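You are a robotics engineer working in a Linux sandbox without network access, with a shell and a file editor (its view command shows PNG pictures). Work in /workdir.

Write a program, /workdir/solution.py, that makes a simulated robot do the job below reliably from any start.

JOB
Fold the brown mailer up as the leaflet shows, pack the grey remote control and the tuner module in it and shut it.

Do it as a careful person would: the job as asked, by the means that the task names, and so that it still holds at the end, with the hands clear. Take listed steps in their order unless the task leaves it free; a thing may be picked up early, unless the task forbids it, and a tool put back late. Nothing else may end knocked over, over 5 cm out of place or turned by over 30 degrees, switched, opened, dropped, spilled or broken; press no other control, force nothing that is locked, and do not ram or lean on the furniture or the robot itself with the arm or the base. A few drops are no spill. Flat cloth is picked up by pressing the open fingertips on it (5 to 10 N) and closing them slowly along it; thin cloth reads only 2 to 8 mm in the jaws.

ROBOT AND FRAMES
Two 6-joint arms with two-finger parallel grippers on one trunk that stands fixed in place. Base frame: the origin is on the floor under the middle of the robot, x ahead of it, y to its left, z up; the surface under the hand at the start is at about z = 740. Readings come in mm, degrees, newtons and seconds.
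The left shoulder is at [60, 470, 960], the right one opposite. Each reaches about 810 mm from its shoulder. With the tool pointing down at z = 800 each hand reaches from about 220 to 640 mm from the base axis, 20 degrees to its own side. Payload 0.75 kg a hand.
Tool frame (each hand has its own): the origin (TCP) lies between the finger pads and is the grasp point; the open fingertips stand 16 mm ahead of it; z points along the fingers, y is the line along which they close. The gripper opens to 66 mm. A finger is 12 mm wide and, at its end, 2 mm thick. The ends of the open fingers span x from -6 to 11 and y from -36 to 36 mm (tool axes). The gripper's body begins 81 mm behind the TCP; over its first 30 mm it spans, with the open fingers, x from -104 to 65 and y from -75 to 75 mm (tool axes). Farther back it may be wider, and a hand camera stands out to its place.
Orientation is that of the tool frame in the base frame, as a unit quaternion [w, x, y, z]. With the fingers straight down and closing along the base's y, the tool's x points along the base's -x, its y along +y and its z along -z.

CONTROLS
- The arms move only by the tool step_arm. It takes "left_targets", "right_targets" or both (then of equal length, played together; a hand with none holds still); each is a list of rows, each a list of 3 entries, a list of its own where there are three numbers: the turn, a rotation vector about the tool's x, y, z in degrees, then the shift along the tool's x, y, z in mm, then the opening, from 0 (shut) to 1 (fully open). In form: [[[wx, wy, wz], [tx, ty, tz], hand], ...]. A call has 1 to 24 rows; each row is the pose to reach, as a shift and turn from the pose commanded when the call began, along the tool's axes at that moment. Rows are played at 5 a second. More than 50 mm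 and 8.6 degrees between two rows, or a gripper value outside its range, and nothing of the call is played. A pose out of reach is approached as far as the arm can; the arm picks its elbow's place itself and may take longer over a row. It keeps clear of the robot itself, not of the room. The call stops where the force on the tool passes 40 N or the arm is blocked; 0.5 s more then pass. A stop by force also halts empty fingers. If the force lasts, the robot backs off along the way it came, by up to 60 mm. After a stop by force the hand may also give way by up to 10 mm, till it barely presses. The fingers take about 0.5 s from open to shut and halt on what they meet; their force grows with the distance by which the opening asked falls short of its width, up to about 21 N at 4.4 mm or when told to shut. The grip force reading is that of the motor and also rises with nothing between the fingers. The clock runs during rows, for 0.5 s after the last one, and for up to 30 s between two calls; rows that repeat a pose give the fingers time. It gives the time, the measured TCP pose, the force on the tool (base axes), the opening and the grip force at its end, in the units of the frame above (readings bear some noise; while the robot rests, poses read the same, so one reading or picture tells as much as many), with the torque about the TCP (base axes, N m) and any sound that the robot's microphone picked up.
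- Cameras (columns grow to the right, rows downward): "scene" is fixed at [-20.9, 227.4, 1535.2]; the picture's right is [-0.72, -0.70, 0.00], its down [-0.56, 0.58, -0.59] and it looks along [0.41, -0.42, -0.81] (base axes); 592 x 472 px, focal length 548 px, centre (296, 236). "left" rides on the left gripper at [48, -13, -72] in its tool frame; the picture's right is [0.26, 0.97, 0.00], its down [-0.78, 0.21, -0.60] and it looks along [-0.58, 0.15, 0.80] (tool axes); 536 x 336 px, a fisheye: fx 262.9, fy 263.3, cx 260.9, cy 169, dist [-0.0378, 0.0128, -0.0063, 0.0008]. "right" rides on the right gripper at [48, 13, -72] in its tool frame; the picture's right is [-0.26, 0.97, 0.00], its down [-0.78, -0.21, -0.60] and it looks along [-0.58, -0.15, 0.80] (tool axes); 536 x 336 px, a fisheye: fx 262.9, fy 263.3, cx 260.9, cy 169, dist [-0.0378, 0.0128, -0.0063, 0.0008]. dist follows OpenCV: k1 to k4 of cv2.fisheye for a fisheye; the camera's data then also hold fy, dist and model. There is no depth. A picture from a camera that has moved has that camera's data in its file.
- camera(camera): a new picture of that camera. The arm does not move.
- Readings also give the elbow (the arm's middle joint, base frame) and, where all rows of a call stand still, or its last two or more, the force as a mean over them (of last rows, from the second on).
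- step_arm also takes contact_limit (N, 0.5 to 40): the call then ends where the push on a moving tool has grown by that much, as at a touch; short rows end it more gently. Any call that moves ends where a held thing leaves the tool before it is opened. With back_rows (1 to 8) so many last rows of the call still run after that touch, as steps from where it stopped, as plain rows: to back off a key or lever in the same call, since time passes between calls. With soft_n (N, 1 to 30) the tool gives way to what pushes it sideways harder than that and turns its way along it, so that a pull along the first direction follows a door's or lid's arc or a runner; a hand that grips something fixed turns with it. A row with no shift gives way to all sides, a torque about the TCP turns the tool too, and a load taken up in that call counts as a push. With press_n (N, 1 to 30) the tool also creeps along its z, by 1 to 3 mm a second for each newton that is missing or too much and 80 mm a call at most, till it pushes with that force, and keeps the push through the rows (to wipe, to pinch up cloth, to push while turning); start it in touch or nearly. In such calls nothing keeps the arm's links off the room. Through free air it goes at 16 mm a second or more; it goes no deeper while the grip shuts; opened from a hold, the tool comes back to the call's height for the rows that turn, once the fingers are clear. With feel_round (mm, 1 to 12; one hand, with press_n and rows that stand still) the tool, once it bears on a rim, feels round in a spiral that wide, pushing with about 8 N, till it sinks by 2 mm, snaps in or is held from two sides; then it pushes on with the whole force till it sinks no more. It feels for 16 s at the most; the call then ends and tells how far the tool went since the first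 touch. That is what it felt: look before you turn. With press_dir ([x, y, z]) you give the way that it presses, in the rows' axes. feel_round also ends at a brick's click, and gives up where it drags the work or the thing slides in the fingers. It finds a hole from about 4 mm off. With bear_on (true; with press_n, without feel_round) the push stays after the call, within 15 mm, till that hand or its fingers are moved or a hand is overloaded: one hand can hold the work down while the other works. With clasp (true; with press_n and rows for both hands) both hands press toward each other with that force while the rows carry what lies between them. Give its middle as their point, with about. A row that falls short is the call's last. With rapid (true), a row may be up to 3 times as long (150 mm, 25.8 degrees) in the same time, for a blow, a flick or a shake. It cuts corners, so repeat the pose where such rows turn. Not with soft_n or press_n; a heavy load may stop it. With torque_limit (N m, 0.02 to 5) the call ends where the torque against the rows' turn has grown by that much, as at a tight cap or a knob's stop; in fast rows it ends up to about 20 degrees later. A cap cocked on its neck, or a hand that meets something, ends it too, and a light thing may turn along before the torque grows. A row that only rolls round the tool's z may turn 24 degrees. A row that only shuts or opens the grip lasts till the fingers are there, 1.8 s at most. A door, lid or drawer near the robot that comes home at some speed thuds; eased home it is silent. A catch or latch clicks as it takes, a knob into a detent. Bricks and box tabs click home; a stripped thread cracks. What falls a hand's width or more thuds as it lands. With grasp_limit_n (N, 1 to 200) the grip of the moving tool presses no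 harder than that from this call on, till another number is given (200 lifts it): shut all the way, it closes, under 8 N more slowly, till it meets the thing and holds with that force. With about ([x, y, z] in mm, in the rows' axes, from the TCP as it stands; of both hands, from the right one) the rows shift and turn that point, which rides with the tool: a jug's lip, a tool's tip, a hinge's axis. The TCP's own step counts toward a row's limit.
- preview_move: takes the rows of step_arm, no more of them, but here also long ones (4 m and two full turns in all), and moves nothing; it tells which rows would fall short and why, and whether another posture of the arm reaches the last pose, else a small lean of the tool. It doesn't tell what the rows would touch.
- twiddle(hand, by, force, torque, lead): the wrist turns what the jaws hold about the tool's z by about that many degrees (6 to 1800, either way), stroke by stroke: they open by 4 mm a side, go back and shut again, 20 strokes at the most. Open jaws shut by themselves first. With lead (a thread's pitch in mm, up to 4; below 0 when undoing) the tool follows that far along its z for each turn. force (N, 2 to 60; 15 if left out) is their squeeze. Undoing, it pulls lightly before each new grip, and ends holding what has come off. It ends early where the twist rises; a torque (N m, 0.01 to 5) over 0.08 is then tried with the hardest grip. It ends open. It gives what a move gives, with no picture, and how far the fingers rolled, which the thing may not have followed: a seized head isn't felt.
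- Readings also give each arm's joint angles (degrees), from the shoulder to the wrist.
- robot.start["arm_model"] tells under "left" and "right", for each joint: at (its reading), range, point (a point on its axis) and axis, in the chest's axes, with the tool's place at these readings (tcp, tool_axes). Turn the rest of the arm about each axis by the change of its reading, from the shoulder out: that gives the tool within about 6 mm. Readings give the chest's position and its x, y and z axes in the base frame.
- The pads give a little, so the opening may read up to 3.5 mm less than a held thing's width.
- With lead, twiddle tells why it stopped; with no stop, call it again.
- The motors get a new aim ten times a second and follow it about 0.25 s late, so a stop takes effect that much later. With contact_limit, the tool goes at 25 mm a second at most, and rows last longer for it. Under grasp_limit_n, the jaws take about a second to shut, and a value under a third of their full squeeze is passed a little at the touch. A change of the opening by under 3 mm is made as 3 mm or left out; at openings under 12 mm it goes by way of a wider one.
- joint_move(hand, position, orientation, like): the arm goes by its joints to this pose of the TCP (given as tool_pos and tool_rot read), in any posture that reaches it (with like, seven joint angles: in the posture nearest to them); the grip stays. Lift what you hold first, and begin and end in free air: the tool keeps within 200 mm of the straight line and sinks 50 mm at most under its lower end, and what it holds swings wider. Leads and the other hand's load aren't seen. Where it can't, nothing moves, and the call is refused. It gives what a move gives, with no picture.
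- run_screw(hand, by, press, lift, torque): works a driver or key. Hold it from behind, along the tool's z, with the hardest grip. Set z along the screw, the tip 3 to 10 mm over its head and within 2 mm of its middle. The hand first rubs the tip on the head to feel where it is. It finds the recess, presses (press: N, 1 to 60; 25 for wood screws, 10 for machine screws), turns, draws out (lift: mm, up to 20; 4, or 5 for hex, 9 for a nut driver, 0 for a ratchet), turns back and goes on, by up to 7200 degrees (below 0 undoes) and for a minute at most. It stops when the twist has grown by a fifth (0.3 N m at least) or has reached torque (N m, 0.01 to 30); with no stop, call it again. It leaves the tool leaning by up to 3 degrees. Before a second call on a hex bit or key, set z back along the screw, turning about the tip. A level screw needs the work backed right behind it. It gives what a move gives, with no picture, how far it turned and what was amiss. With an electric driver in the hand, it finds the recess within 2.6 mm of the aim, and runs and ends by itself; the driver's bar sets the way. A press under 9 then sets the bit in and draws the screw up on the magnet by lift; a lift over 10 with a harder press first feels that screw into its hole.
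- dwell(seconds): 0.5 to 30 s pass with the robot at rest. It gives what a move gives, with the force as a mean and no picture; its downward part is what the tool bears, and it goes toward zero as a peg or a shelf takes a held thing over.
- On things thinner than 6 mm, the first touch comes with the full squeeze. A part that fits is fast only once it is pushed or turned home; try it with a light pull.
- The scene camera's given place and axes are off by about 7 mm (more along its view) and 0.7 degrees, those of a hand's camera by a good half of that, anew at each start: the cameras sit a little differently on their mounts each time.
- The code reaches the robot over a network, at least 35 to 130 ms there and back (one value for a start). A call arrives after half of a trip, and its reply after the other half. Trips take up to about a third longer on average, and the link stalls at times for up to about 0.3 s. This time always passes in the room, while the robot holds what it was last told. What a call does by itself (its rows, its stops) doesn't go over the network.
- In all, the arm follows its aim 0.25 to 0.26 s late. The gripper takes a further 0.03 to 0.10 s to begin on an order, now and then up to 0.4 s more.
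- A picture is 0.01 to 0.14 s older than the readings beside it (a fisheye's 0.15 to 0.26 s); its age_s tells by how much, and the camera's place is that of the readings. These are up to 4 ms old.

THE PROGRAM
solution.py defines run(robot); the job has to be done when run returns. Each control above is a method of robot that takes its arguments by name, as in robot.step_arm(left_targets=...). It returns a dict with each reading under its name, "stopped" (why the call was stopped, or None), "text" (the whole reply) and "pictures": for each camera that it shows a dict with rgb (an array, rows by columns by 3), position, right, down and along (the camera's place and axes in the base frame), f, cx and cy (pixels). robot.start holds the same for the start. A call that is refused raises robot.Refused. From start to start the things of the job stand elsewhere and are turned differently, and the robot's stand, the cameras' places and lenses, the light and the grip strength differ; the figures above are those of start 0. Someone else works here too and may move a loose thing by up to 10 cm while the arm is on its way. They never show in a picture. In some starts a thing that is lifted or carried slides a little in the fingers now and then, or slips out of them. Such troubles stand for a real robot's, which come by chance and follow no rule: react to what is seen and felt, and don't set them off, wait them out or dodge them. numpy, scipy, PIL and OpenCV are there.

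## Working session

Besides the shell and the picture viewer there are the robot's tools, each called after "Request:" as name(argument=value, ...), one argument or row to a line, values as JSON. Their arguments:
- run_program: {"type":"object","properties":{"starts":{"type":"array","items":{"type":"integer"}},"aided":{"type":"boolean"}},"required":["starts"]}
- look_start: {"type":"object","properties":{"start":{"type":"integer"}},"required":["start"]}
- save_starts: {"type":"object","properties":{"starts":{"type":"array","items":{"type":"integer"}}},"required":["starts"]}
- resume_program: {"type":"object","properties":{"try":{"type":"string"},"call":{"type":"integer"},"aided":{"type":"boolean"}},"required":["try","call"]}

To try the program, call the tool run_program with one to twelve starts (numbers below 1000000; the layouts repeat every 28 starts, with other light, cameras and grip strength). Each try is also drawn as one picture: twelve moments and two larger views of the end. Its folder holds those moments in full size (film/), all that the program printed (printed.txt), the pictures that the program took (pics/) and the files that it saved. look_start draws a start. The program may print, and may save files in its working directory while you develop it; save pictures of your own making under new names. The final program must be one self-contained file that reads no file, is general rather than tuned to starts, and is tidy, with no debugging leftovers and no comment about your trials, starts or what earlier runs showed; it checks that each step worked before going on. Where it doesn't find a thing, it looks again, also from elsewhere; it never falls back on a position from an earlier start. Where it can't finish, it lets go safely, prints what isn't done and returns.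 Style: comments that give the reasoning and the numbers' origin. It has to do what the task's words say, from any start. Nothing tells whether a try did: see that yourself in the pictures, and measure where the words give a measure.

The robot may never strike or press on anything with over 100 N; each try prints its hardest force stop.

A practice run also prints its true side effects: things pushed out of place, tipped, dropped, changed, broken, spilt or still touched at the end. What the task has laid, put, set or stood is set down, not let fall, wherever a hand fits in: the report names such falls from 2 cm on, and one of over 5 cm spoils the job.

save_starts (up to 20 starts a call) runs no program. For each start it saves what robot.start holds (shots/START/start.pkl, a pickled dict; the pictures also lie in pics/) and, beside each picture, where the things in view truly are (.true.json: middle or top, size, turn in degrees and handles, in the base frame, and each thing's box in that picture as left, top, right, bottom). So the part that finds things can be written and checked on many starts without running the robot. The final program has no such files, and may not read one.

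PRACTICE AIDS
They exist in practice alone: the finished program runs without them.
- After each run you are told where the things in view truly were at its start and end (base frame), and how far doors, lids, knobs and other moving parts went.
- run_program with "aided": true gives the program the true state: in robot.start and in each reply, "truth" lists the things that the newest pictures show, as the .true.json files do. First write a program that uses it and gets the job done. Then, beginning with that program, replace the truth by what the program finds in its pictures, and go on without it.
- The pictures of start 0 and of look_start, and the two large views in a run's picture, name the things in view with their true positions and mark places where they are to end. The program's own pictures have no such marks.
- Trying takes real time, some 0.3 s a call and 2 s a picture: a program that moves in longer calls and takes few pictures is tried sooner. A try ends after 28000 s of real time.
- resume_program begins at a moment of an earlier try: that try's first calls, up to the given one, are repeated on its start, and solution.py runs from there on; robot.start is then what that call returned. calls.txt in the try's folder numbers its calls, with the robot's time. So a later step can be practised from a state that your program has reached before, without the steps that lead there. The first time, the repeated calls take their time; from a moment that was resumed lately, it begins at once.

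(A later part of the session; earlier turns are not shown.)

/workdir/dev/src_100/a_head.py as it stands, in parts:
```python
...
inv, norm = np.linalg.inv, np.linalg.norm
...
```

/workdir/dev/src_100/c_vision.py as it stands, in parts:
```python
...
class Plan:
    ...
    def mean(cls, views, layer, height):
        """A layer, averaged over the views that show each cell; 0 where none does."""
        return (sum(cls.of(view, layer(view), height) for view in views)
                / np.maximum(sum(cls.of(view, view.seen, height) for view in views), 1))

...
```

```bash
cd /workdir; awk '/^def (tuck_in|shut_lid|close_lid)/{p=1} p&&/^def /&&!/^def (tuck_in|shut_lid|close_lid)/{p=0} p' runs/078_start25/solution.py | head -50; grep -E "tuck_in|shut_lid|close_lid" runs/078_start25/say.txt | cut -c1-130; echo; grep -E "tuck_in|shut_lid|close_lid|SURVEY check" runs/095_start30/say.txt | cut -c1-130 | sed -n 8,42p
```

```text
def shut_lid(bench, arm=None, r=38, tucked=121):
    """Tip the lid over with the tuck folded under, and press it home."""
    arm, y = arm or bench.right, 10

    def spots(lid, tuck):
        """The fingers' places on the tuck and on the lid, r from their crease, and the tuck's inward normal."""
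        frames = panel_frames({**bench.angles, 'lid': lid, 'tuck': tuck})
        return (apply(frames['tuck'], (TUCK_X + r, y, -HALF)), apply(frames['lid'], (TUCK_X - r, y, -HALF)),
                frames['tuck'][:3, 2])

    def pushing(lid, tuck, pitch, off=0):
        point, _, inward = spots(lid, tuck)
        return bench.at(arm, point - off * inward, aim(0, pitch, 90) @ rot(Y_AXIS, -24), 1.0, -1,
                        inward * np.interp(tuck, (bench.angles['tuck'], 100), (0, 2.5)))

    def spanning(front, rear, force):
        across = rear - front
        R = rot(across, -24) @ aim(0, np.degrees(np.arctan2(across[0], across[2])), 90)
        return bench.at(arm, rear, R, min(norm(across) / OPEN, 1.0), 1, force)

    def clamping(lid, tuck, down=0.0):
        c, s = cos_sin(lid)
        return spanning(*spots(lid, tuck)[:2], (-1.2 * c, 0, -1.2 * s - down))

    def leaving(lid, down):
        x, _, z = spots(68, tucked)[0]
        front = vec(np.interp(lid, (68, 72, 80, 90), (x, x - 4, -62, -74)), y, np.interp(lid, (68, 90), (z, 72)))
        return spanning(front, spots(lid, tucked)[1], (0, 0, -down))

    steps = vec((bench.angles['lid'], bench.angles['tuck'], 72), (10, 80, 86), (22, 93, 102))
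    above = pushing(*steps[0], 25)
    bench.travel(arm, above._replace(pose=pose(200 * arm.sign * Y_AXIS) @ above.pose))
    bench.go(arm, above, pushing(*steps[0], 4), mm=15, wait=1)
    for a, b in zip(steps, steps[1:]):
        bench.trace(arm, [pushing(*step) for step in np.linspace(a, b, 8)[1:]])
    bench.trace(arm, [clamping(*step) for step in np.linspace((22, 96, 2.5), (24, tucked, 1.5), 8)] + [clamping(24, tucked)])
    for lids in (range(27, 46, 3), range(48, 61, 2), range(62, 69, 2)):
        bench.trace(arm, [clamping(lid, tucked) for lid in lids])
    for lids in (range(69, 77), range(78, 91, 2)):
        bench.trace(arm, [leaving(lid, 3) for lid in lids])
    bench.trace(arm, [leaving(90, down) for down in (5, 7, 9, 9)])
    bench.rise(arm, 60)
    bench.angles.update(lid=90.0, tuck=90.0)
    bench.survey(arm, {'lid': range(0, 91, 5)})
    if bench.angles['lid'] < 84:
        raise Trouble('the lid did not stay shut')
    bench.park(arm)


STEPS = (set_up, make_room, prepare_left, prepare_right, tilt_walls, raise_walls, raise_lid, lock_right, lock_left,
#440 . shut_lid:31 r [ 71.5 211.1 226.1] F [ 8 -5  1] w 65.7 
#441 . shut_lid:32 r [ 58.1  10.2 203.7] F [ 9 -9  1] w 65.7 lid=2 tuck=58
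#442 . shut_lid:34 r [ 23.   10.9 167.4] F [-6  6  2] w 65.7 back=91 lid=18 tuck=82
#443 . shut_lid:34 r [  6.1  11.6 133.7] F [-8  5  2] w 65.9 lid=31 tuck=98
#445 . shut_lid:35 r [ -5.6   5.8 125.8] F [ 3 -3  0] w 39.5 lid=41 B[377   5   1]
#446 . shut_lid:37 r [-26.6   5.6 103. ] F [ 3 -8 -2] w 39.1 lid=60 tuck=85 B[379   6   1]
#447 . shut_lid:37 r [-31.7   6.5  84.9] F [-2 -1  4] w 39.0 lid=70 tuck=78 B[386   6   2]
#448 . shut_lid:37 r [-33.6   7.3  73.6] F [ 0 -1  4] w 39.0 lid=76 B[388   6   2]
#449 . shut_lid:39 r [-35.2  13.3  67.8] F [-2  6  2] w 39.1 lid=85 tuck=57 B[390   4   3]
#450 . shut_lid:39 r [-37.8  11.   75.3] F [-4  7 15] w 56.4 lid=87 tuck=40 B[393   6   3]
#451 . shut_lid:40 r [-37.8  11.4  74.2] F [-3  1 20] w 56.0 tuck=34
#452 . shut_lid:41 r [-43.7  12.3 120.7] F [ 0  0 -5] w 56.8 lid=62 tuck=44 B[388   2   2]
#453 . shut_lid:43 r [-69.6  61.7 197. ] F [ 1  0 -4] w 65.9 lid=52
#454 SURVEY shut_lid:43 r True n160 s0.94 e0.16 B [382.   1.   2.] off [-5.4 -0.5  0.2] front=85/91 lid=36/52 tuck=90/45
#454 FAIL ['shut_lid:1588'] Trouble('the lid did not stay shut')

#419 . tuck_in:38 l [  1.4  -0.2 180.8] e [ 1 -1 -1] F [  7 -12   2] w 0.0 o 5 back=91 lid=10 tuck=69
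#420 . tuck_in:38 l [-14.8  -0.7 158.9] e [6 2 0] F [  6 -10   2] w 0.0 o 3 lid=18 tuck=87
#421 . tuck_in:34 r [ 71.7 135.4 172.4] e [ 1 -1  1] F [-7  3  1] w 0.0 o 9 
#422 . tuck_in:35 r [ 69.5  -5.2 102.8] e [-1 -2  1] F [-7  7  3] w 0.0 o 9 
#423 . tuck_in:36 r [52.3 -1.7 90.3] e [ 0  0 -4] F [10 -7 -5] w 0.0 o 8 
#424 . tuck_in:38 l [-43.1  -3.1 125.6] e [ 1 -2  2] F [ 1 -8  3] w 0.0 o 11 lid=37 tuck=96 B[348  -4   0]
#424 . tuck_in:38 r [42.2 -2.6 87.3] e [-4 -1 -4] F [10 -5 -2] w 0.0 o 8 
#425 . tuck_in:38 l [-44.8  -2.  100.1] e [ 1 -3  2] F [-3 -2  5] w 0.0 o 4 lid=43 tuck=114
#425 . tuck_in:38 r [38.9 -1.9 86.5] e [-2 -1  0] F [ 5  1 -1] w 0.0 o 5 
#426 . tuck_in:38 l [-43.3   1.2  83.3] e [ 5 -1  3] F [-2 -2  4] w 0.0 o 9 tuck=122
#426 . tuck_in:38 r [38.3 -0.  85.9] e [1 0 3] F [ 8 -3  5] w 0.0 o 5 
#427 . tuck_in:38 l [-46.8   1.1  66.7] e [6 0 2] F [-1 -1  2] w 0.0 o 8 lid=52 B[344  -4  -1]
#427 . tuck_in:38 r [33.6 -0.5 81.2] e [-1  0  2] F [ 5 -2  6] w 0.0 o 3 
#428 . tuck_in:41 l [-54.    2.2  65.3] e [ 5  2 -2] F [ 0 -4 -6] w 0.0 o 18 lid=54 tuck=116
#428 . tuck_in:41 r [33.6 -0.9 79.8] e [ 1 -1  6] F [ 4  1 18] w 0.0 o 7 
#429 . tuck_in:43 l [-96.4  -0.5  67. ] e [-1  0 -2] F [ 2 -8 -5] w 0.0 o 15 lid=85 tuck=59 B[342  -5   0]
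#429 . tuck_in:43 r [26.1 -0.9 66.3] e [-5 -1 -2] F [ 2 -1 15] w 0.0 o 9 
#430 . tuck_in:45 r [26.4 -1.7 67.7] e [ 1 -1  4] F [-2  4  4] w 0.0 o 9 lid=82 front=91
#431 . tuck_in:46 l [-96.4  -0.3 156.5] e [-1  0 -3] F [ 0  1 -4] w 0.0 o 5 lid=48 tuck=61 B[339  -5   0]
#431 . tuck_in:46 r [ 24.2  -1.3 153.1] e [-1 -1 -1] F [ 2 -4 -4] w 0.0 o 3 
#432 . shut_lid:3 l [-32.2 330.4 242. ] e [ 2 -1 -2] F [ 6 -3  0] w 66.0 o 5 
#433 . shut_lid:5 r [-39.4 149.3 190.7] e [ 1 -1  1] F [-4  5  0] w 66.0 o 4 
#434 SURVEY shut_lid:5 r True n241 s0.99 e0.14 B [348.  -4.  -0.] off [ 9.5  1.3 -0.4] lid=48/48 tuck=94/61 lfear=81/90 linn=90/85
#434 TROUBLE ['shut_lid:1823'] Trouble('the lid did not stay shut')
#443 . shut_lid:3 l [-21.3 334.4 244.6] e [2 1 1] F [-1  0 -2] w 66.0 o 6 
#444 . shut_lid:5 r [-41.9 149.3 190.2] e [-2 -1  0] F [-3  5  0] w 66.0 o 2 
#445 SURVEY shut_lid:5 r True n229 s0.99 e0.11 B [349.  -4.  -0.] off [ 9.7  1.4 -0.4] front=85/91 lid=48/48 tuck=94/61 lfear=81/9
#445 TROUBLE ['shut_lid:1823'] Trouble('the lid did not stay shut')
#454 . shut_lid:3 l [-24.9 335.1 243.7] e [-1  1  0] F [ 2 -1  2] w 66.0 o 6 
#455 . shut_lid:5 r [-40.3 148.5 191.1] e [ 0 -2  1] F [-3  3  1] w 66.0 o 2 
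#456 SURVEY shut_lid:5 r True n238 s1.00 e0.14 B [349.  -3.  -0.] off [10.4  2.5 -0.5] front=85/91 lid=48/48 tuck=94/61 lfear=81/9
#456 TROUBLE ['shut_lid:1823'] Trouble('the lid did not stay shut')
#465 . shut_lid:3 l [-23.4 332.9 244.5] e [ 0 -1  1] F [-3  2 -1] w 66.0 o 6 
#466 . shut_lid:5 r [-40.9 147.9 189.2] e [-1 -2 -1] F [-5  4  0] w 66.0 o 3 
#467 SURVEY shut_lid:5 r True n227 s0.99 e0.11 B [348.  -4.  -0.] off [ 9.2  1.2 -0.4] front=85/91 lid=48/48 tuck=94/61 lfear=80/9
```

```bash
cd /workdir; cat > lidsim2.py <<'E'
"""2D quasi-static model of tuck_in with the controller's trims."""
import numpy as np
np.set_printoptions(precision=1,suppress=True,linewidth=200)
H=np.array([56.4,62.6]); L=109.6; T=54.8
def dirs(a): return np.stack([-np.sin(a),np.cos(a)],-1),np.stack([-np.cos(a),-np.sin(a)],-1)
def place(lam,tau,r,name):
    d,n=dirs(np.radians(lam))
    if name=='A': return H+r*d,n,d
    e,m=dirs(np.radians(lam+tau)); return H+L*d+r*e,m,e
C=np.array([[5.5,.3],[.3,1.8]]); K=np.linalg.inv(C)
def sim(parts,N=200,seed=0,steps=900,lam0=0,tau0=53,sx=3,sz=3,mu=.45,trimA=0,trimB=.6,show=False,kk=2.3,noise=1.2):
    """parts: list of (lid,tuck,rB,offB,NB,tB,rA,offA,NA) at the end of each call"""
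    g=np.random.default_rng(seed); rn=lambda s,*sh:np.clip(g.normal(size=(N,*sh)),-2.3,2.3)*s*(np.arange(N)>0).reshape(N,*[1]*len(sh))
    k=kk*(1+rn(.12))*57.3; mf=mu+rn(.04); mt=.4+rn(.04); W=1.1+rn(.15); e=[rn(np.array([sx,sz]),2) for _ in 'AB']
    xb=np.zeros(N); xa=xb.copy(); ang=[np.full(N,np.radians(lam0)),np.radians(tau0+rn(2))]; pl=[a.copy() for a in ang]
    def want(p):
        A,n,_=place(p[0],0,p[6],'A'); B,m,d=place(p[0],p[1],p[2],'B')
        return [A-p[7]*n,B-p[3]*m],[C@(p[8]*n),C@(p[4]*m-p[5]*d)],n
    trim=[np.zeros((N,2)),np.zeros((N,2))]; w,ff,_=want(parts[0]); last=[w[i]+ff[i]+e[i] for i in(0,1)]; P=[x.copy() for x in last]
    anc=[np.zeros(N),np.zeros(N)]; cross=np.full(N,np.nan); tmax=np.zeros(N); off=np.zeros(N,bool); gapB=np.full(N,99.); FF=[0,0]; wa=np.zeros(N); rAmin=np.full(N,99.)
    cr=lambda a,b:a[:,0]*b[:,1]-a[:,1]*b[:,0]
    for p in parts[1:]:
        w,ff,nA=want(p); goal=[w[i]+ff[i]+e[i]+trim[i]+rn(noise,2)*(1,.7) for i in(0,1)]
        for s in range(steps):
            u=min(1,(s+1)/steps*1.2); h=H+np.c_[xb,0*xb]; d,n=dirs(ang[0]); c=h+L*d; d2,n2=dirs(ang[0]+ang[1])
            Ft=np.zeros((N,2)); M=[-k*(ang[0]-pl[0]),-k*(ang[1]-pl[1])]; R=[]
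            for i,(o,dd,nn,ln) in enumerate(((h,d,n,L),(c,d2,n2,T))):
                v=P[i]-o; r=(v*dd).sum(1); pen=(v*nn).sum(1); on=(r>0)&(r<ln)&(pen<6); Nn=4*np.maximum(pen,0)*on
                anc[i]=np.clip(anc[i],r-mf*Nn/3,r+mf*Nn/3); F=Nn[:,None]*nn+(3*(r-anc[i]))[:,None]*dd
                Ft+=F; M[0]+=cr(P[i]-h,F); R.append(r); FF[i]=(Nn[0],3*(r-anc[i])[0])
                if i: M[1]+=cr(v,F); off|=(r>ln)&(pen>0)&np.isnan(cross)
                else: rAmin=np.minimum(rAmin,np.where(pen>0,r,99))
                P[i]=P[i]+.12*((last[i]+u*(goal[i]-last[i])-P[i])@K-F)
            x=P[1][:,0]-xb+57; gapB=np.minimum(gapB,P[1][:,1]+np.where(x>0,.6*x,-x)-66)
            tip=c+T*d2; low=tip[:,1]<63; cross=np.where(np.isnan(cross)&low,tip[:,0]-xb+53.6,np.where(low,cross,np.nan))
            Nn=4*np.maximum(-53.6+xb-tip[:,0],0)*(low&(cross>0)); wa=np.clip(wa,tip[:,1]-.45*Nn/3,tip[:,1]+.45*Nn/3); F=np.c_[Nn,3*(wa-tip[:,1])]
            M[0]+=cr(tip-h,F); M[1]+=cr(tip-c,F)
            lim=mt*np.maximum(W-Ft[:,1],0)/3; xa=np.clip(xa,xb-lim,xb+lim); xb=xb+.08*(Ft[:,0]+3*(xa-xb))
            ang[0]=ang[0]+.08*M[0]/125**2; ang[1]=ang[1]+.08*M[1]/50**2
            for i in(0,1): pl[i]=np.maximum(pl[i],.58*(ang[i]-.2094))
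            tmax=np.maximum(tmax,np.degrees(ang[1]))
        last=goal; sh=[w[i]+e[i]-P[i] for i in(0,1)]
        trim=[trim[0]+trimA*(sh[0]@nA)[:,None]*nA,trim[1]+trimB*sh[1]]
        if show:
            q=lambda x:'%5.0f[%4.0f %4.0f]'%(x[0],*np.percentile(x,(3,97)))
            print('%3.0f %3.0f: lid'%tuple(p[:2]),q(np.degrees(ang[0])),'tuck',q(np.degrees(ang[1])),'x',q(xb),'rB',q(R[1]),'rA',q(R[0]),'A %.1f %.1f B %.1f %.1f'%(*FF[0],*FF[1]),'trim',trim[1][0])
    return dict(gap=gapB,cross=cross,tmax=tmax,xb=xb,off=off,lam=np.degrees(ang[0]),rA=rAmin)
def split(rows,n):
    rows=np.array(rows,float); return np.concatenate([rows[:1]]+[np.linspace(a,b,k+1)[1:] for a,b,k in zip(rows,rows[1:],n)])
def report(o):
    c=o['cross']; print('in %.3f'%np.mean(c>0),'cross',np.nanpercentile(c,(1,50,99)),'none',np.isnan(c).sum(),'tmax',np.percentile(o['tmax'],(1,50,99)),'xb',np.percentile(o['xb'],(1,50,99)),'lam',np.percentile(o['lam'],(1,50,99)),'off',o['off'].sum(),'gap',np.percentile(o['gap'],(1,50)),'rA',o['rA'].min().round())
if __name__=='__main__':
    old=[(0,53,44,7,0,0,50,60,0),(10,70,44,0,.6,.15,50,40,0),(20,85,43,0,1.1,.27,50,20,0),(20,85,43,0,1.1,.27,50,0,.5),(32,101,41,0,1.6,.4,50,0,1.3),(44,111,38,0,2,.5,50,0,2.4),(53,114,36,0,2.2,.55,50,0,3.2),(62,114,33,0,2.4,.6,50,0,3.7),(71,108,28,0,2.4,.6,50,0,4)]
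    report(sim(split(old,(1,1,1,2,2,2,2,2)),show=True,trimA=.6))
    new=[(0,53,42,7,0,0,22,60,0),(10,70,42,0,.6,.15,22,40,0),(20,85,42,0,1.1,.27,22,20,0),(20,85,42,0,1.1,.27,22,0,1),(32,101,41,0,1.8,.2,22,0,2.5),(44,113,40,0,2.4,0,22,0,4),(53,119,39,0,2.8,0,22,0,5),(62,120,38,0,3,0,22,0,5.5),(66,120,36,0,3,0,22,0,6)]
    report(sim(split(new,(1,1,1,2,2,2,2,1)),show=True))
E
time python3 lidsim2.py
```

```text
 10  70: lid    10[   7   12] tuck    70[  66   74] x     0[  -0    0] rB    45[  38   50] rA    50[  45   56] A 0.0 0.0 B 0.8 -0.2 trim [-0.1 -0.2]
 20  85: lid    20[  16   23] tuck    84[  80   89] x     0[   0    0] rB    45[  38   50] rA    50[  44   55] A 0.0 0.0 B 1.5 -0.4 trim [ 0.2 -0.5]
 20  85: lid    20[  18   25] tuck    83[  76   88] x     0[  -0    3] rB    44[  37   49] rA    50[  45   55] A 0.5 -0.1 B 1.5 -0.7 trim [ 1.5 -0.5]
 26  93: lid    26[  23   32] tuck    91[  80   96] x     0[   0    4] rB    44[  33   48] rA    50[  45   56] A 1.0 -0.1 B 2.0 -0.8 trim [ 2.6 -0.5]
 32 101: lid    31[  29   39] tuck    99[  88  105] x     0[   0    9] rB    44[  32   47] rA    50[  45   58] A 1.5 -0.2 B 2.4 -0.8 trim [ 3.5 -0.5]
 38 106: lid    36[  34   45] tuck   104[  93  111] x     0[   0   11] rB    44[  31   47] rA    50[  45   59] A 2.4 -0.4 B 2.6 -1.0 trim [ 4.4 -0.2]
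 44 111: lid    41[  39   50] tuck   109[  96  116] x     0[   0   13] rB    44[  30   47] rA    50[  45   59] A 3.3 -0.6 B 2.7 -1.2 trim [5.  0.2]
 48 112: lid    46[  43   54] tuck   110[  95  121] x     0[   0   13] rB    42[  29   45] rA    50[  45   60] A 3.9 -0.6 B 2.9 -1.3 trim [5.3 0.5]
 53 114: lid    52[  48   58] tuck   111[  94  120] x     0[   0   13] rB    39[  29   44] rA    50[  45   60] A 4.3 -0.5 B 3.1 -1.4 trim [5.8 0.8]
 58 114: lid    56[  53   64] tuck   111[  88  122] x     0[   0   14] rB    37[  27   43] rA    50[  45   60] A 4.7 -0.4 B 3.2 -1.5 trim [6. 1.]
 62 114: lid    61[  58   68] tuck   111[  83  122] x     0[   0   17] rB    36[  24   41] rA    50[  45   64] A 5.0 -0.3 B 3.4 -1.5 trim [6.2 1.3]
 66 111: lid    66[  62   74] tuck   108[  76  119] x     1[   0   19] rB    33[  19   38] rA    50[  45   66] A 5.0 -0.1 B 3.4 -1.5 trim [6.3 1.4]
 71 108: lid    70[  67   79] tuck   104[  65  116] x     1[   0   20] rB    29[  16   35] rA    50[  46   72] A 5.0 0.1 B 3.5 -1.6 trim [6.5 1.5]
in 0.720 cross [-23.4   3.6  19.7] none 0 tmax [ 93.1 110.4 125.5] xb [ 0.1  1.8 27.6] lam [66.7 71.6 81.9] off 0 gap [0.4 8.8] rA 43.0
 10  70: lid    10[   7   12] tuck    70[  66   74] x     0[  -0    0] rB    43[  36   48] rA    22[  17   28] A 0.0 0.0 B 0.8 -0.3 trim [-0.1 -0.3]
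 20  85: lid    20[  16   24] tuck    84[  79   88] x     0[   0    0] rB    43[  36   48] rA    22[  16   27] A 0.0 0.0 B 1.6 -0.3 trim [ 0.2 -0.6]
 20  85: lid    21[  18   25] tuck    83[  77   87] x     0[  -0    2] rB    43[  36   48] rA    23[  17   28] A 0.9 -0.2 B 1.6 -0.7 trim [ 1.5 -0.6]
 26  93: lid    26[  23   31] tuck    91[  82   96] x     0[  -0    2] rB    43[  35   47] rA    23[  17   28] A 1.7 -0.2 B 2.0 -0.7 trim [ 2.5 -0.5]
 32 101: lid    32[  28   38] tuck    99[  91  106] x     0[  -0    2] rB    43[  35   47] rA    23[  17   28] A 2.5 -0.2 B 2.5 -0.6 trim [ 3.3 -0.4]
 38 107: lid    37[  33   44] tuck   106[  97  113] x     0[  -0    2] rB    43[  35   47] rA    23[  17   28] A 3.2 -0.2 B 2.8 -0.5 trim [ 3.6 -0.2]
 44 113: lid    43[  38   49] tuck   113[ 105  121] x     0[  -0    2] rB    43[  35   47] rA    23[  17   28] A 4.0 -0.3 B 2.9 -0.3 trim [3.3 0. ]
 48 116: lid    47[  42   54] tuck   116[ 108  125] x     0[  -0    3] rB    43[  35   47] rA    23[  17   28] A 4.5 -0.3 B 3.0 -0.2 trim [2.7 0.1]
 53 119: lid    51[  46   58] tuck   119[ 111  127] x     0[  -0    3] rB    43[  35   47] rA    23[  17   28] A 5.0 -0.3 B 3.1 -0.2 trim [1.9 0.1]
 58 120: lid    55[  50   62] tuck   119[ 111  128] x     0[  -0    3] rB    43[  35   47] rA    23[  17   28] A 5.2 -0.3 B 3.0 -0.2 trim [1.3 0. ]
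 62 120: lid    59[  54   66] tuck   119[ 111  128] x     0[  -0    4] rB    43[  35   47] rA    23[  17   28] A 5.5 -0.4 B 3.1 -0.2 trim [ 0.7 -0. ]
 66 120: lid    62[  58   70] tuck   118[ 110  127] x     0[  -0    4] rB    43[  35   47] rA    22[  17   28] A 6.1 -0.5 B 3.0 -0.3 trim [0.3 0. ]
in 0.835 cross [ 5.5 15.6 26.1] none 33 tmax [110.4 121.1 131.6] xb [-0.4  0.3  5.7] lam [55.7 62.9 70.5] off 0 gap [ 7.3 15.8] rA 16.0
real	0m4.923s
user	0m4.959s
sys	0m0.028s
```

```bash
cd /workdir; cat > lidopt2.py <<'E'
from lidsim2 import *
import itertools,sys
def design(rB,rA,tau,NA,NE,lamE=72,rE=26):
    f=42/rB
    rows=[(0,53,rB,7,0,0,rA,60,0),(10,70,rB,0,.7*f,.15,rA,40,0),(20,85,rB,0,1.4*f,.3,rA,20,0),(20,85,rB,0,1.4*f,.3,rA,0,NA*.2),(32,101,rB,0,2.3*f,.5,rA,0,NA*.5),(44,tau-6,rB,0,2.8*f,.4,rA,0,NA*.8),(53,tau,rB,0,3*f,.3,rA,0,NA),(62,tau,rB-2,0,3*f,.6,rA,0,(NA+NE)/2),(lamE,tau-8,rE,0,3*f,1.2,rA,0,NE),(lamE+2,104,rE-2,8,0,0,rA,0,NE),(lamE+4,104,rE-4,30,0,0,rA,0,NE)]
    return split(rows,(1,1,1,2,2,2,2,2,1,1))
if __name__=='__main__':
  for rB,rA,tau,NA,NE in [(42,22,120,5,10),(36,22,120,5,10),(36,30,120,4.5,9),(38,26,120,5,10),(38,26,124,5,10),(38,30,120,4,8),(38,35,120,4,7),(34,26,120,5,9)]:
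    print(rB,rA,tau,NA,NE)
    for mu in(.35,.5,.9): report(sim(design(rB,rA,tau,NA,NE),mu=mu,sx=4,sz=3.5,steps=700))
E
time python3 lidopt2.py
```

```text
42 22 120 5 10
in 0.955 cross [-40.8  14.5  29.1] none 0 tmax [ 80.9 120.6 135.4] xb [-7.7 -0.6  7.7] lam [ 65.9  89.4 103. ] off 0 gap [-4.6  2.1] rA 14.0
in 0.950 cross [-2.6 13.3 28.1] none 0 tmax [107.2 120.8 135.4] xb [-4.7 -0.7  6.7] lam [62.4 87.9 97.7] off 0 gap [-4.8  2.6] rA 14.0
in 0.810 cross [-15.8  13.2  28. ] none 0 tmax [108.6 120.8 135.3] xb [-3.7 -0.7  5.7] lam [64.1 86.8 95.5] off 0 gap [-4.8  2.7] rA 14.0
36 22 120 5 10
in 0.945 cross [-40.8  13.3  28.7] none 1 tmax [ 79.9 119.4 136.3] xb [-14.5  -0.5  13.5] lam [ 65.3  89.8 102.4] off 0 gap [-4.7  2.2] rA -14.0
in 0.935 cross [-2.4 13.  31.1] none 0 tmax [103.7 120.1 137.8] xb [-4.9 -0.7  7.8] lam [64.7 88.4 98.1] off 0 gap [-5.1  2.4] rA 15.0
in 0.900 cross [-9.5 12.9 28.4] none 0 tmax [105.4 120.1 134.3] xb [-4.2 -0.7  5.6] lam [65.5 87.4 96.1] off 0 gap [-5.1  2.5] rA 15.0
36 30 120 4.5 9
in 0.910 cross [-41.3  12.   29.7] none 0 tmax [ 79.8 119.  136.6] xb [-10.2  -0.3  17.5] lam [ 81.1  92.4 103.1] off 0 gap [-3.8  2.5] rA 22.0
in 0.955 cross [-4.6 12.6 28.6] none 0 tmax [100.  119.4 134.7] xb [-7.9 -0.6 12.5] lam [ 80.   91.  102.2] off 0 gap [-4.2  2.8] rA 23.0
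in 0.925 cross [-4.2 12.3 28.6] none 0 tmax [105.2 119.4 134.6] xb [-8.2 -0.7  7.5] lam [79.7 90.1 99.4] off 0 gap [-4.5  3.3] rA 23.0
38 26 120 5 10
in 0.945 cross [-41.3  13.9  31.4] none 0 tmax [ 80.3 119.9 137.6] xb [-11.1  -0.3  11.5] lam [ 79.9  94.4 105.6] off 0 gap [-4.3  2.4] rA 18.0
in 0.970 cross [-2.1 13.5 29.7] none 0 tmax [103.4 120.5 137.4] xb [-6.8 -0.7  8.4] lam [ 79.   92.5 103.4] off 0 gap [-4.3  2.8] rA 19.0
in 0.900 cross [-6.8 13.5 28.5] none 0 tmax [106.5 120.5 134.6] xb [-7.4 -0.8  4.9] lam [80.9 91.5 99.1] off 0 gap [-4.5  3.1] rA 19.0
38 26 124 5 10
in 0.965 cross [-41.3  17.2  32.2] none 0 tmax [ 80.3 123.4 140. ] xb [-11.1  -0.3  12.6] lam [ 80.4  94.2 105.2] off 0 gap [-4.4  2.1] rA 18.0
in 0.990 cross [ 0.8 16.7 33.7] none 0 tmax [107.9 123.7 141.3] xb [-6.8 -0.7  9.9] lam [ 79.4  92.4 103. ] off 0 gap [-4.6  2.5] rA 19.0
in 0.925 cross [-5.7 16.6 31.9] none 0 tmax [109.5 123.9 138.3] xb [-7.3 -0.8  5.5] lam [79.5 91.4 98.9] off 0 gap [-4.8  2.8] rA 19.0
38 30 120 4 8
in 0.935 cross [-40.8  11.9  28.3] none 0 tmax [ 80.3 118.7 134.8] xb [-8.  -0.3 18.7] lam [ 78.2  88.5 100.3] off 0 gap [-3.9  2.3] rA 22.0
in 0.965 cross [-2.9 12.1 27.8] none 0 tmax [102.2 119.3 133.9] xb [-7.  -0.6 10.4] lam [76.6 87.4 99. ] off 0 gap [-3.9  2.7] rA 22.0
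in 0.885 cross [-7.7 12.  27.8] none 0 tmax [106.3 119.4 133.9] xb [-6.6 -0.6  9.3] lam [77.  86.7 96.3] off 0 gap [-4.5  3. ] rA 22.0
38 35 120 4 7
in 0.885 cross [-40.8  11.   28.5] none 0 tmax [ 80.3 117.4 135.3] xb [-6.9 -0.2 26.3] lam [77.7 87.  98.2] off 0 gap [-3.6  2.7] rA 27.0
in 0.955 cross [-3.4 12.3 28.1] none 0 tmax [101.  119.4 134.2] xb [-7.  -0.5 13.2] lam [77.  85.7 96.5] off 0 gap [-3.6  2.9] rA 27.0
in 0.910 cross [-4.4 12.  28.1] none 0 tmax [105.6 119.5 134.2] xb [-7.  -0.5  9.7] lam [76.2 85.2 95.7] off 0 gap [-4.3  3.3] rA 27.0
34 26 120 5 9
in 0.910 cross [-40.8  12.5  29.7] none 2 tmax [ 77.7 118.9 137.5] xb [-14.7  -0.4  13.9] lam [ 63.9  89.9 102.8] off 0 gap [-4.4  2.3] rA -13.0
in 0.940 cross [-5.1 12.6 31.7] none 0 tmax [ 98.8 119.3 138.9] xb [-7.2 -0.6  8.5] lam [70.5 88.9 99.9] off 0 gap [-4.8  2.6] rA 19.0
in 0.915 cross [-5.6 12.6 28.8] none 0 tmax [104.3 119.3 134.9] xb [-6.  -0.6  6.2] lam [71.9 88.1 96.3] off 0 gap [-5.   2.6] rA 19.0
real	0m54.468s
user	0m54.529s
sys	0m0.016s
```

```bash
cd /workdir; sed -i "s/A,n,_=place(p\[0\],0,p\[6\],'A')/A,n,_=place(p[0]+(p[9] if len(p)>9 else 0),0,p[6],'A')/" lidsim2.py; cat > lidopt2.py <<'E'
from lidsim2 import *
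import itertools,sys
def design(rB,rA,tau,NA,NE,lamE=68,rE=31):
    f=42/rB
    rows=[(0,53,rB,7,0,0,rA,60,0,0),(10,70,rB,0,.7*f,.15,rA,40,0,0),(20,85,rB,0,1.4*f,.3,rA,20,0,0),(20,85,rB,0,1.4*f,.3,rA,0,NA*.2,0),(32,102,rB,0,2.3*f,.3,rA,0,NA*.5,0),(44,tau-7,rB,0,2.8*f,.2,rA,0,NA*.85,0),(53,tau,rB,0,3*f,.1,rA,0,NA,0),(61,tau,rB-1,0,3*f,.1,rA,0,NA*1.1,0),(lamE,tau-3,rE,0,3*f,.6,rA,0,NE*.8,0),(lamE,100,rE,0,0,0,rA,0,NE,4),(lamE,100,rE,30,0,0,rA,0,NE,12)]
    return split(rows,(1,1,1,2,2,2,2,2,2,1))
if __name__=='__main__':
  for a in [(38,22,122,5,10),(38,26,122,4.5,9),(40,22,122,5,10),(36,22,122,5,10),(38,18,122,5,12),(38,22,126,5,10),(38,22,122,4,10),(38,22,122,5,10,70,29)]:
    print(a)
    for mu in(.38,.55,.9): report(sim(design(*a),mu=mu,sx=3.5,sz=2.7,steps=700))
E
time python3 lidopt2.py
```

```text
(38, 22, 122, 5, 10)
in 0.990 cross [ 0.5 15.8 28.2] none 0 tmax [108.  122.4 136.4] xb [-4.2 -0.5  6.4] lam [64.5 88.8 99.4] off 0 gap [2.8 8.5] rA 15.0
in 0.945 cross [-3.1 15.1 29.7] none 0 tmax [110.4 122.4 136.2] xb [-1.7 -0.5  5.8] lam [63.5 87.5 96.7] off 0 gap [2.5 8.4] rA 15.0
in 0.910 cross [-12.1  15.   29.7] none 0 tmax [110.5 122.4 135.9] xb [-0.9 -0.5  5.4] lam [64.2 85.4 95.7] off 0 gap [2.7 8.3] rA 15.0
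(38, 26, 122, 4.5, 9)
in 0.990 cross [ 0.3 15.4 28.5] none 0 tmax [105.5 121.7 136.4] xb [-5.5 -0.4 13.5] lam [ 72.3  89.7 101.6] off 0 gap [2.4 8.5] rA 20.0
in 0.980 cross [-1.2 14.8 29.8] none 0 tmax [110.  122.1 136.4] xb [-2.3 -0.4  8.6] lam [70.9 88.9 97.4] off 0 gap [2.1 8.5] rA 20.0
in 0.910 cross [-9.  14.7 28.7] none 0 tmax [110.5 122.2 134.7] xb [-1.4 -0.4  7.8] lam [72.3 87.7 95.8] off 0 gap [2.1 8.3] rA 20.0
(40, 22, 122, 5, 10)
in 0.985 cross [-0.2 16.  28.5] none 0 tmax [109.2 122.6 136.2] xb [-4.  -0.5  5.5] lam [63.4 88.8 99.3] off 0 gap [3.1 8.6] rA 15.0
in 0.900 cross [-5.2 15.1 29.3] none 0 tmax [111.1 122.6 135.8] xb [-1.7 -0.5  4.9] lam [66.8 87.6 96.7] off 0 gap [2.8 8.5] rA 15.0
in 0.835 cross [-15.9  15.   29.3] none 0 tmax [111.3 122.6 135.4] xb [-1.4 -0.5  4.7] lam [66.8 85.6 95.6] off 0 gap [2.8 8.2] rA 15.0
(36, 22, 122, 5, 10)
in 0.995 cross [ 1.  15.3 28.3] none 0 tmax [106.6 122.1 136.7] xb [-4.4 -0.5  7.4] lam [65.7 88.8 99.8] off 0 gap [2.4 8.4] rA 16.0
in 0.975 cross [-2.1 14.9 30.1] none 0 tmax [109.6 122.1 136.6] xb [-1.7 -0.5  6.7] lam [65.  87.4 96.7] off 0 gap [2.5 8.3] rA 16.0
in 0.950 cross [-11.3  14.8  30. ] none 0 tmax [109.6 122.1 136.1] xb [-1.  -0.5  6.2] lam [65.7 85.6 95.8] off 0 gap [2.5 8.2] rA 16.0
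(38, 18, 122, 5, 12)
in 0.975 cross [-1.  15.5 26.8] none 0 tmax [108.6 122.2 135.8] xb [-3.3 -0.6  3.7] lam [ 62.9  89.3 103.5] off 0 gap [2.8 8.4] rA 11.0
in 0.940 cross [-5.8 14.9 29.6] none 0 tmax [110.3 122.1 135.8] xb [-1.8 -0.6  4.7] lam [62.  87.4 98.3] off 0 gap [2.5 8.3] rA 11.0
in 0.910 cross [-14.6  14.9  29.2] none 0 tmax [110.4 122.1 135.6] xb [-1.  -0.6  4.7] lam [62.  84.4 96.8] off 0 gap [2.7 8.2] rA 11.0
(38, 22, 126, 5, 10)
in 0.990 cross [ 1.9 19.  30.2] none 0 tmax [112.1 125.8 139.6] xb [-4.1 -0.5  5.7] lam [65.4 88.9 99.1] off 0 gap [2.9 8.5] rA 16.0
in 0.970 cross [-1.7 18.2 31.7] none 0 tmax [113.5 125.7 140.6] xb [-1.6 -0.5  6.8] lam [64.9 87.5 96.4] off 0 gap [2.6 8.3] rA 16.0
in 0.910 cross [-10.7  18.2  32.9] none 0 tmax [113.5 125.7 139.2] xb [-0.9 -0.5  6.3] lam [65.2 85.4 95.5] off 0 gap [2.4 8.2] rA 16.0
(38, 22, 122, 4, 10)
in 0.990 cross [ 0.1 14.4 26.2] none 0 tmax [106.3 121.2 134.7] xb [-4.3 -0.5 10.9] lam [64.2 88.9 99.4] off 0 gap [2.2 8.3] rA 15.0
in 0.945 cross [-3.2 14.3 29.1] none 0 tmax [109.6 121.2 135.4] xb [-1.7 -0.5  8.8] lam [63.3 87.5 96.5] off 0 gap [2.  8.3] rA 15.0
in 0.910 cross [-12.3  14.2  27.2] none 0 tmax [109.9 121.3 133.8] xb [-1.  -0.5  8.7] lam [64.2 85.6 95.6] off 0 gap [1.7 8.1] rA 15.0
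(38, 22, 122, 5, 10, 70, 29)
in 0.995 cross [ 1.8 15.8 28.2] none 0 tmax [107.9 122.4 136.4] xb [-2.3 -0.4  6.5] lam [ 66.6  91.  102. ] off 0 gap [0.8 6.6] rA 14.0
in 0.985 cross [-1.  15.2 29.7] none 0 tmax [110.4 122.4 136.2] xb [-1.  -0.4  5.9] lam [66.1 89.6 98.5] off 0 gap [0.6 6.6] rA 15.0
in 0.930 cross [-9.3 15.2 29.7] none 0 tmax [110.5 122.4 135.9] xb [-0.8 -0.4  5.5] lam [66.3 87.3 97.4] off 0 gap [0.8 6.4] rA 15.0
real	0m55.702s
user	0m55.779s
sys	0m0.004s
```

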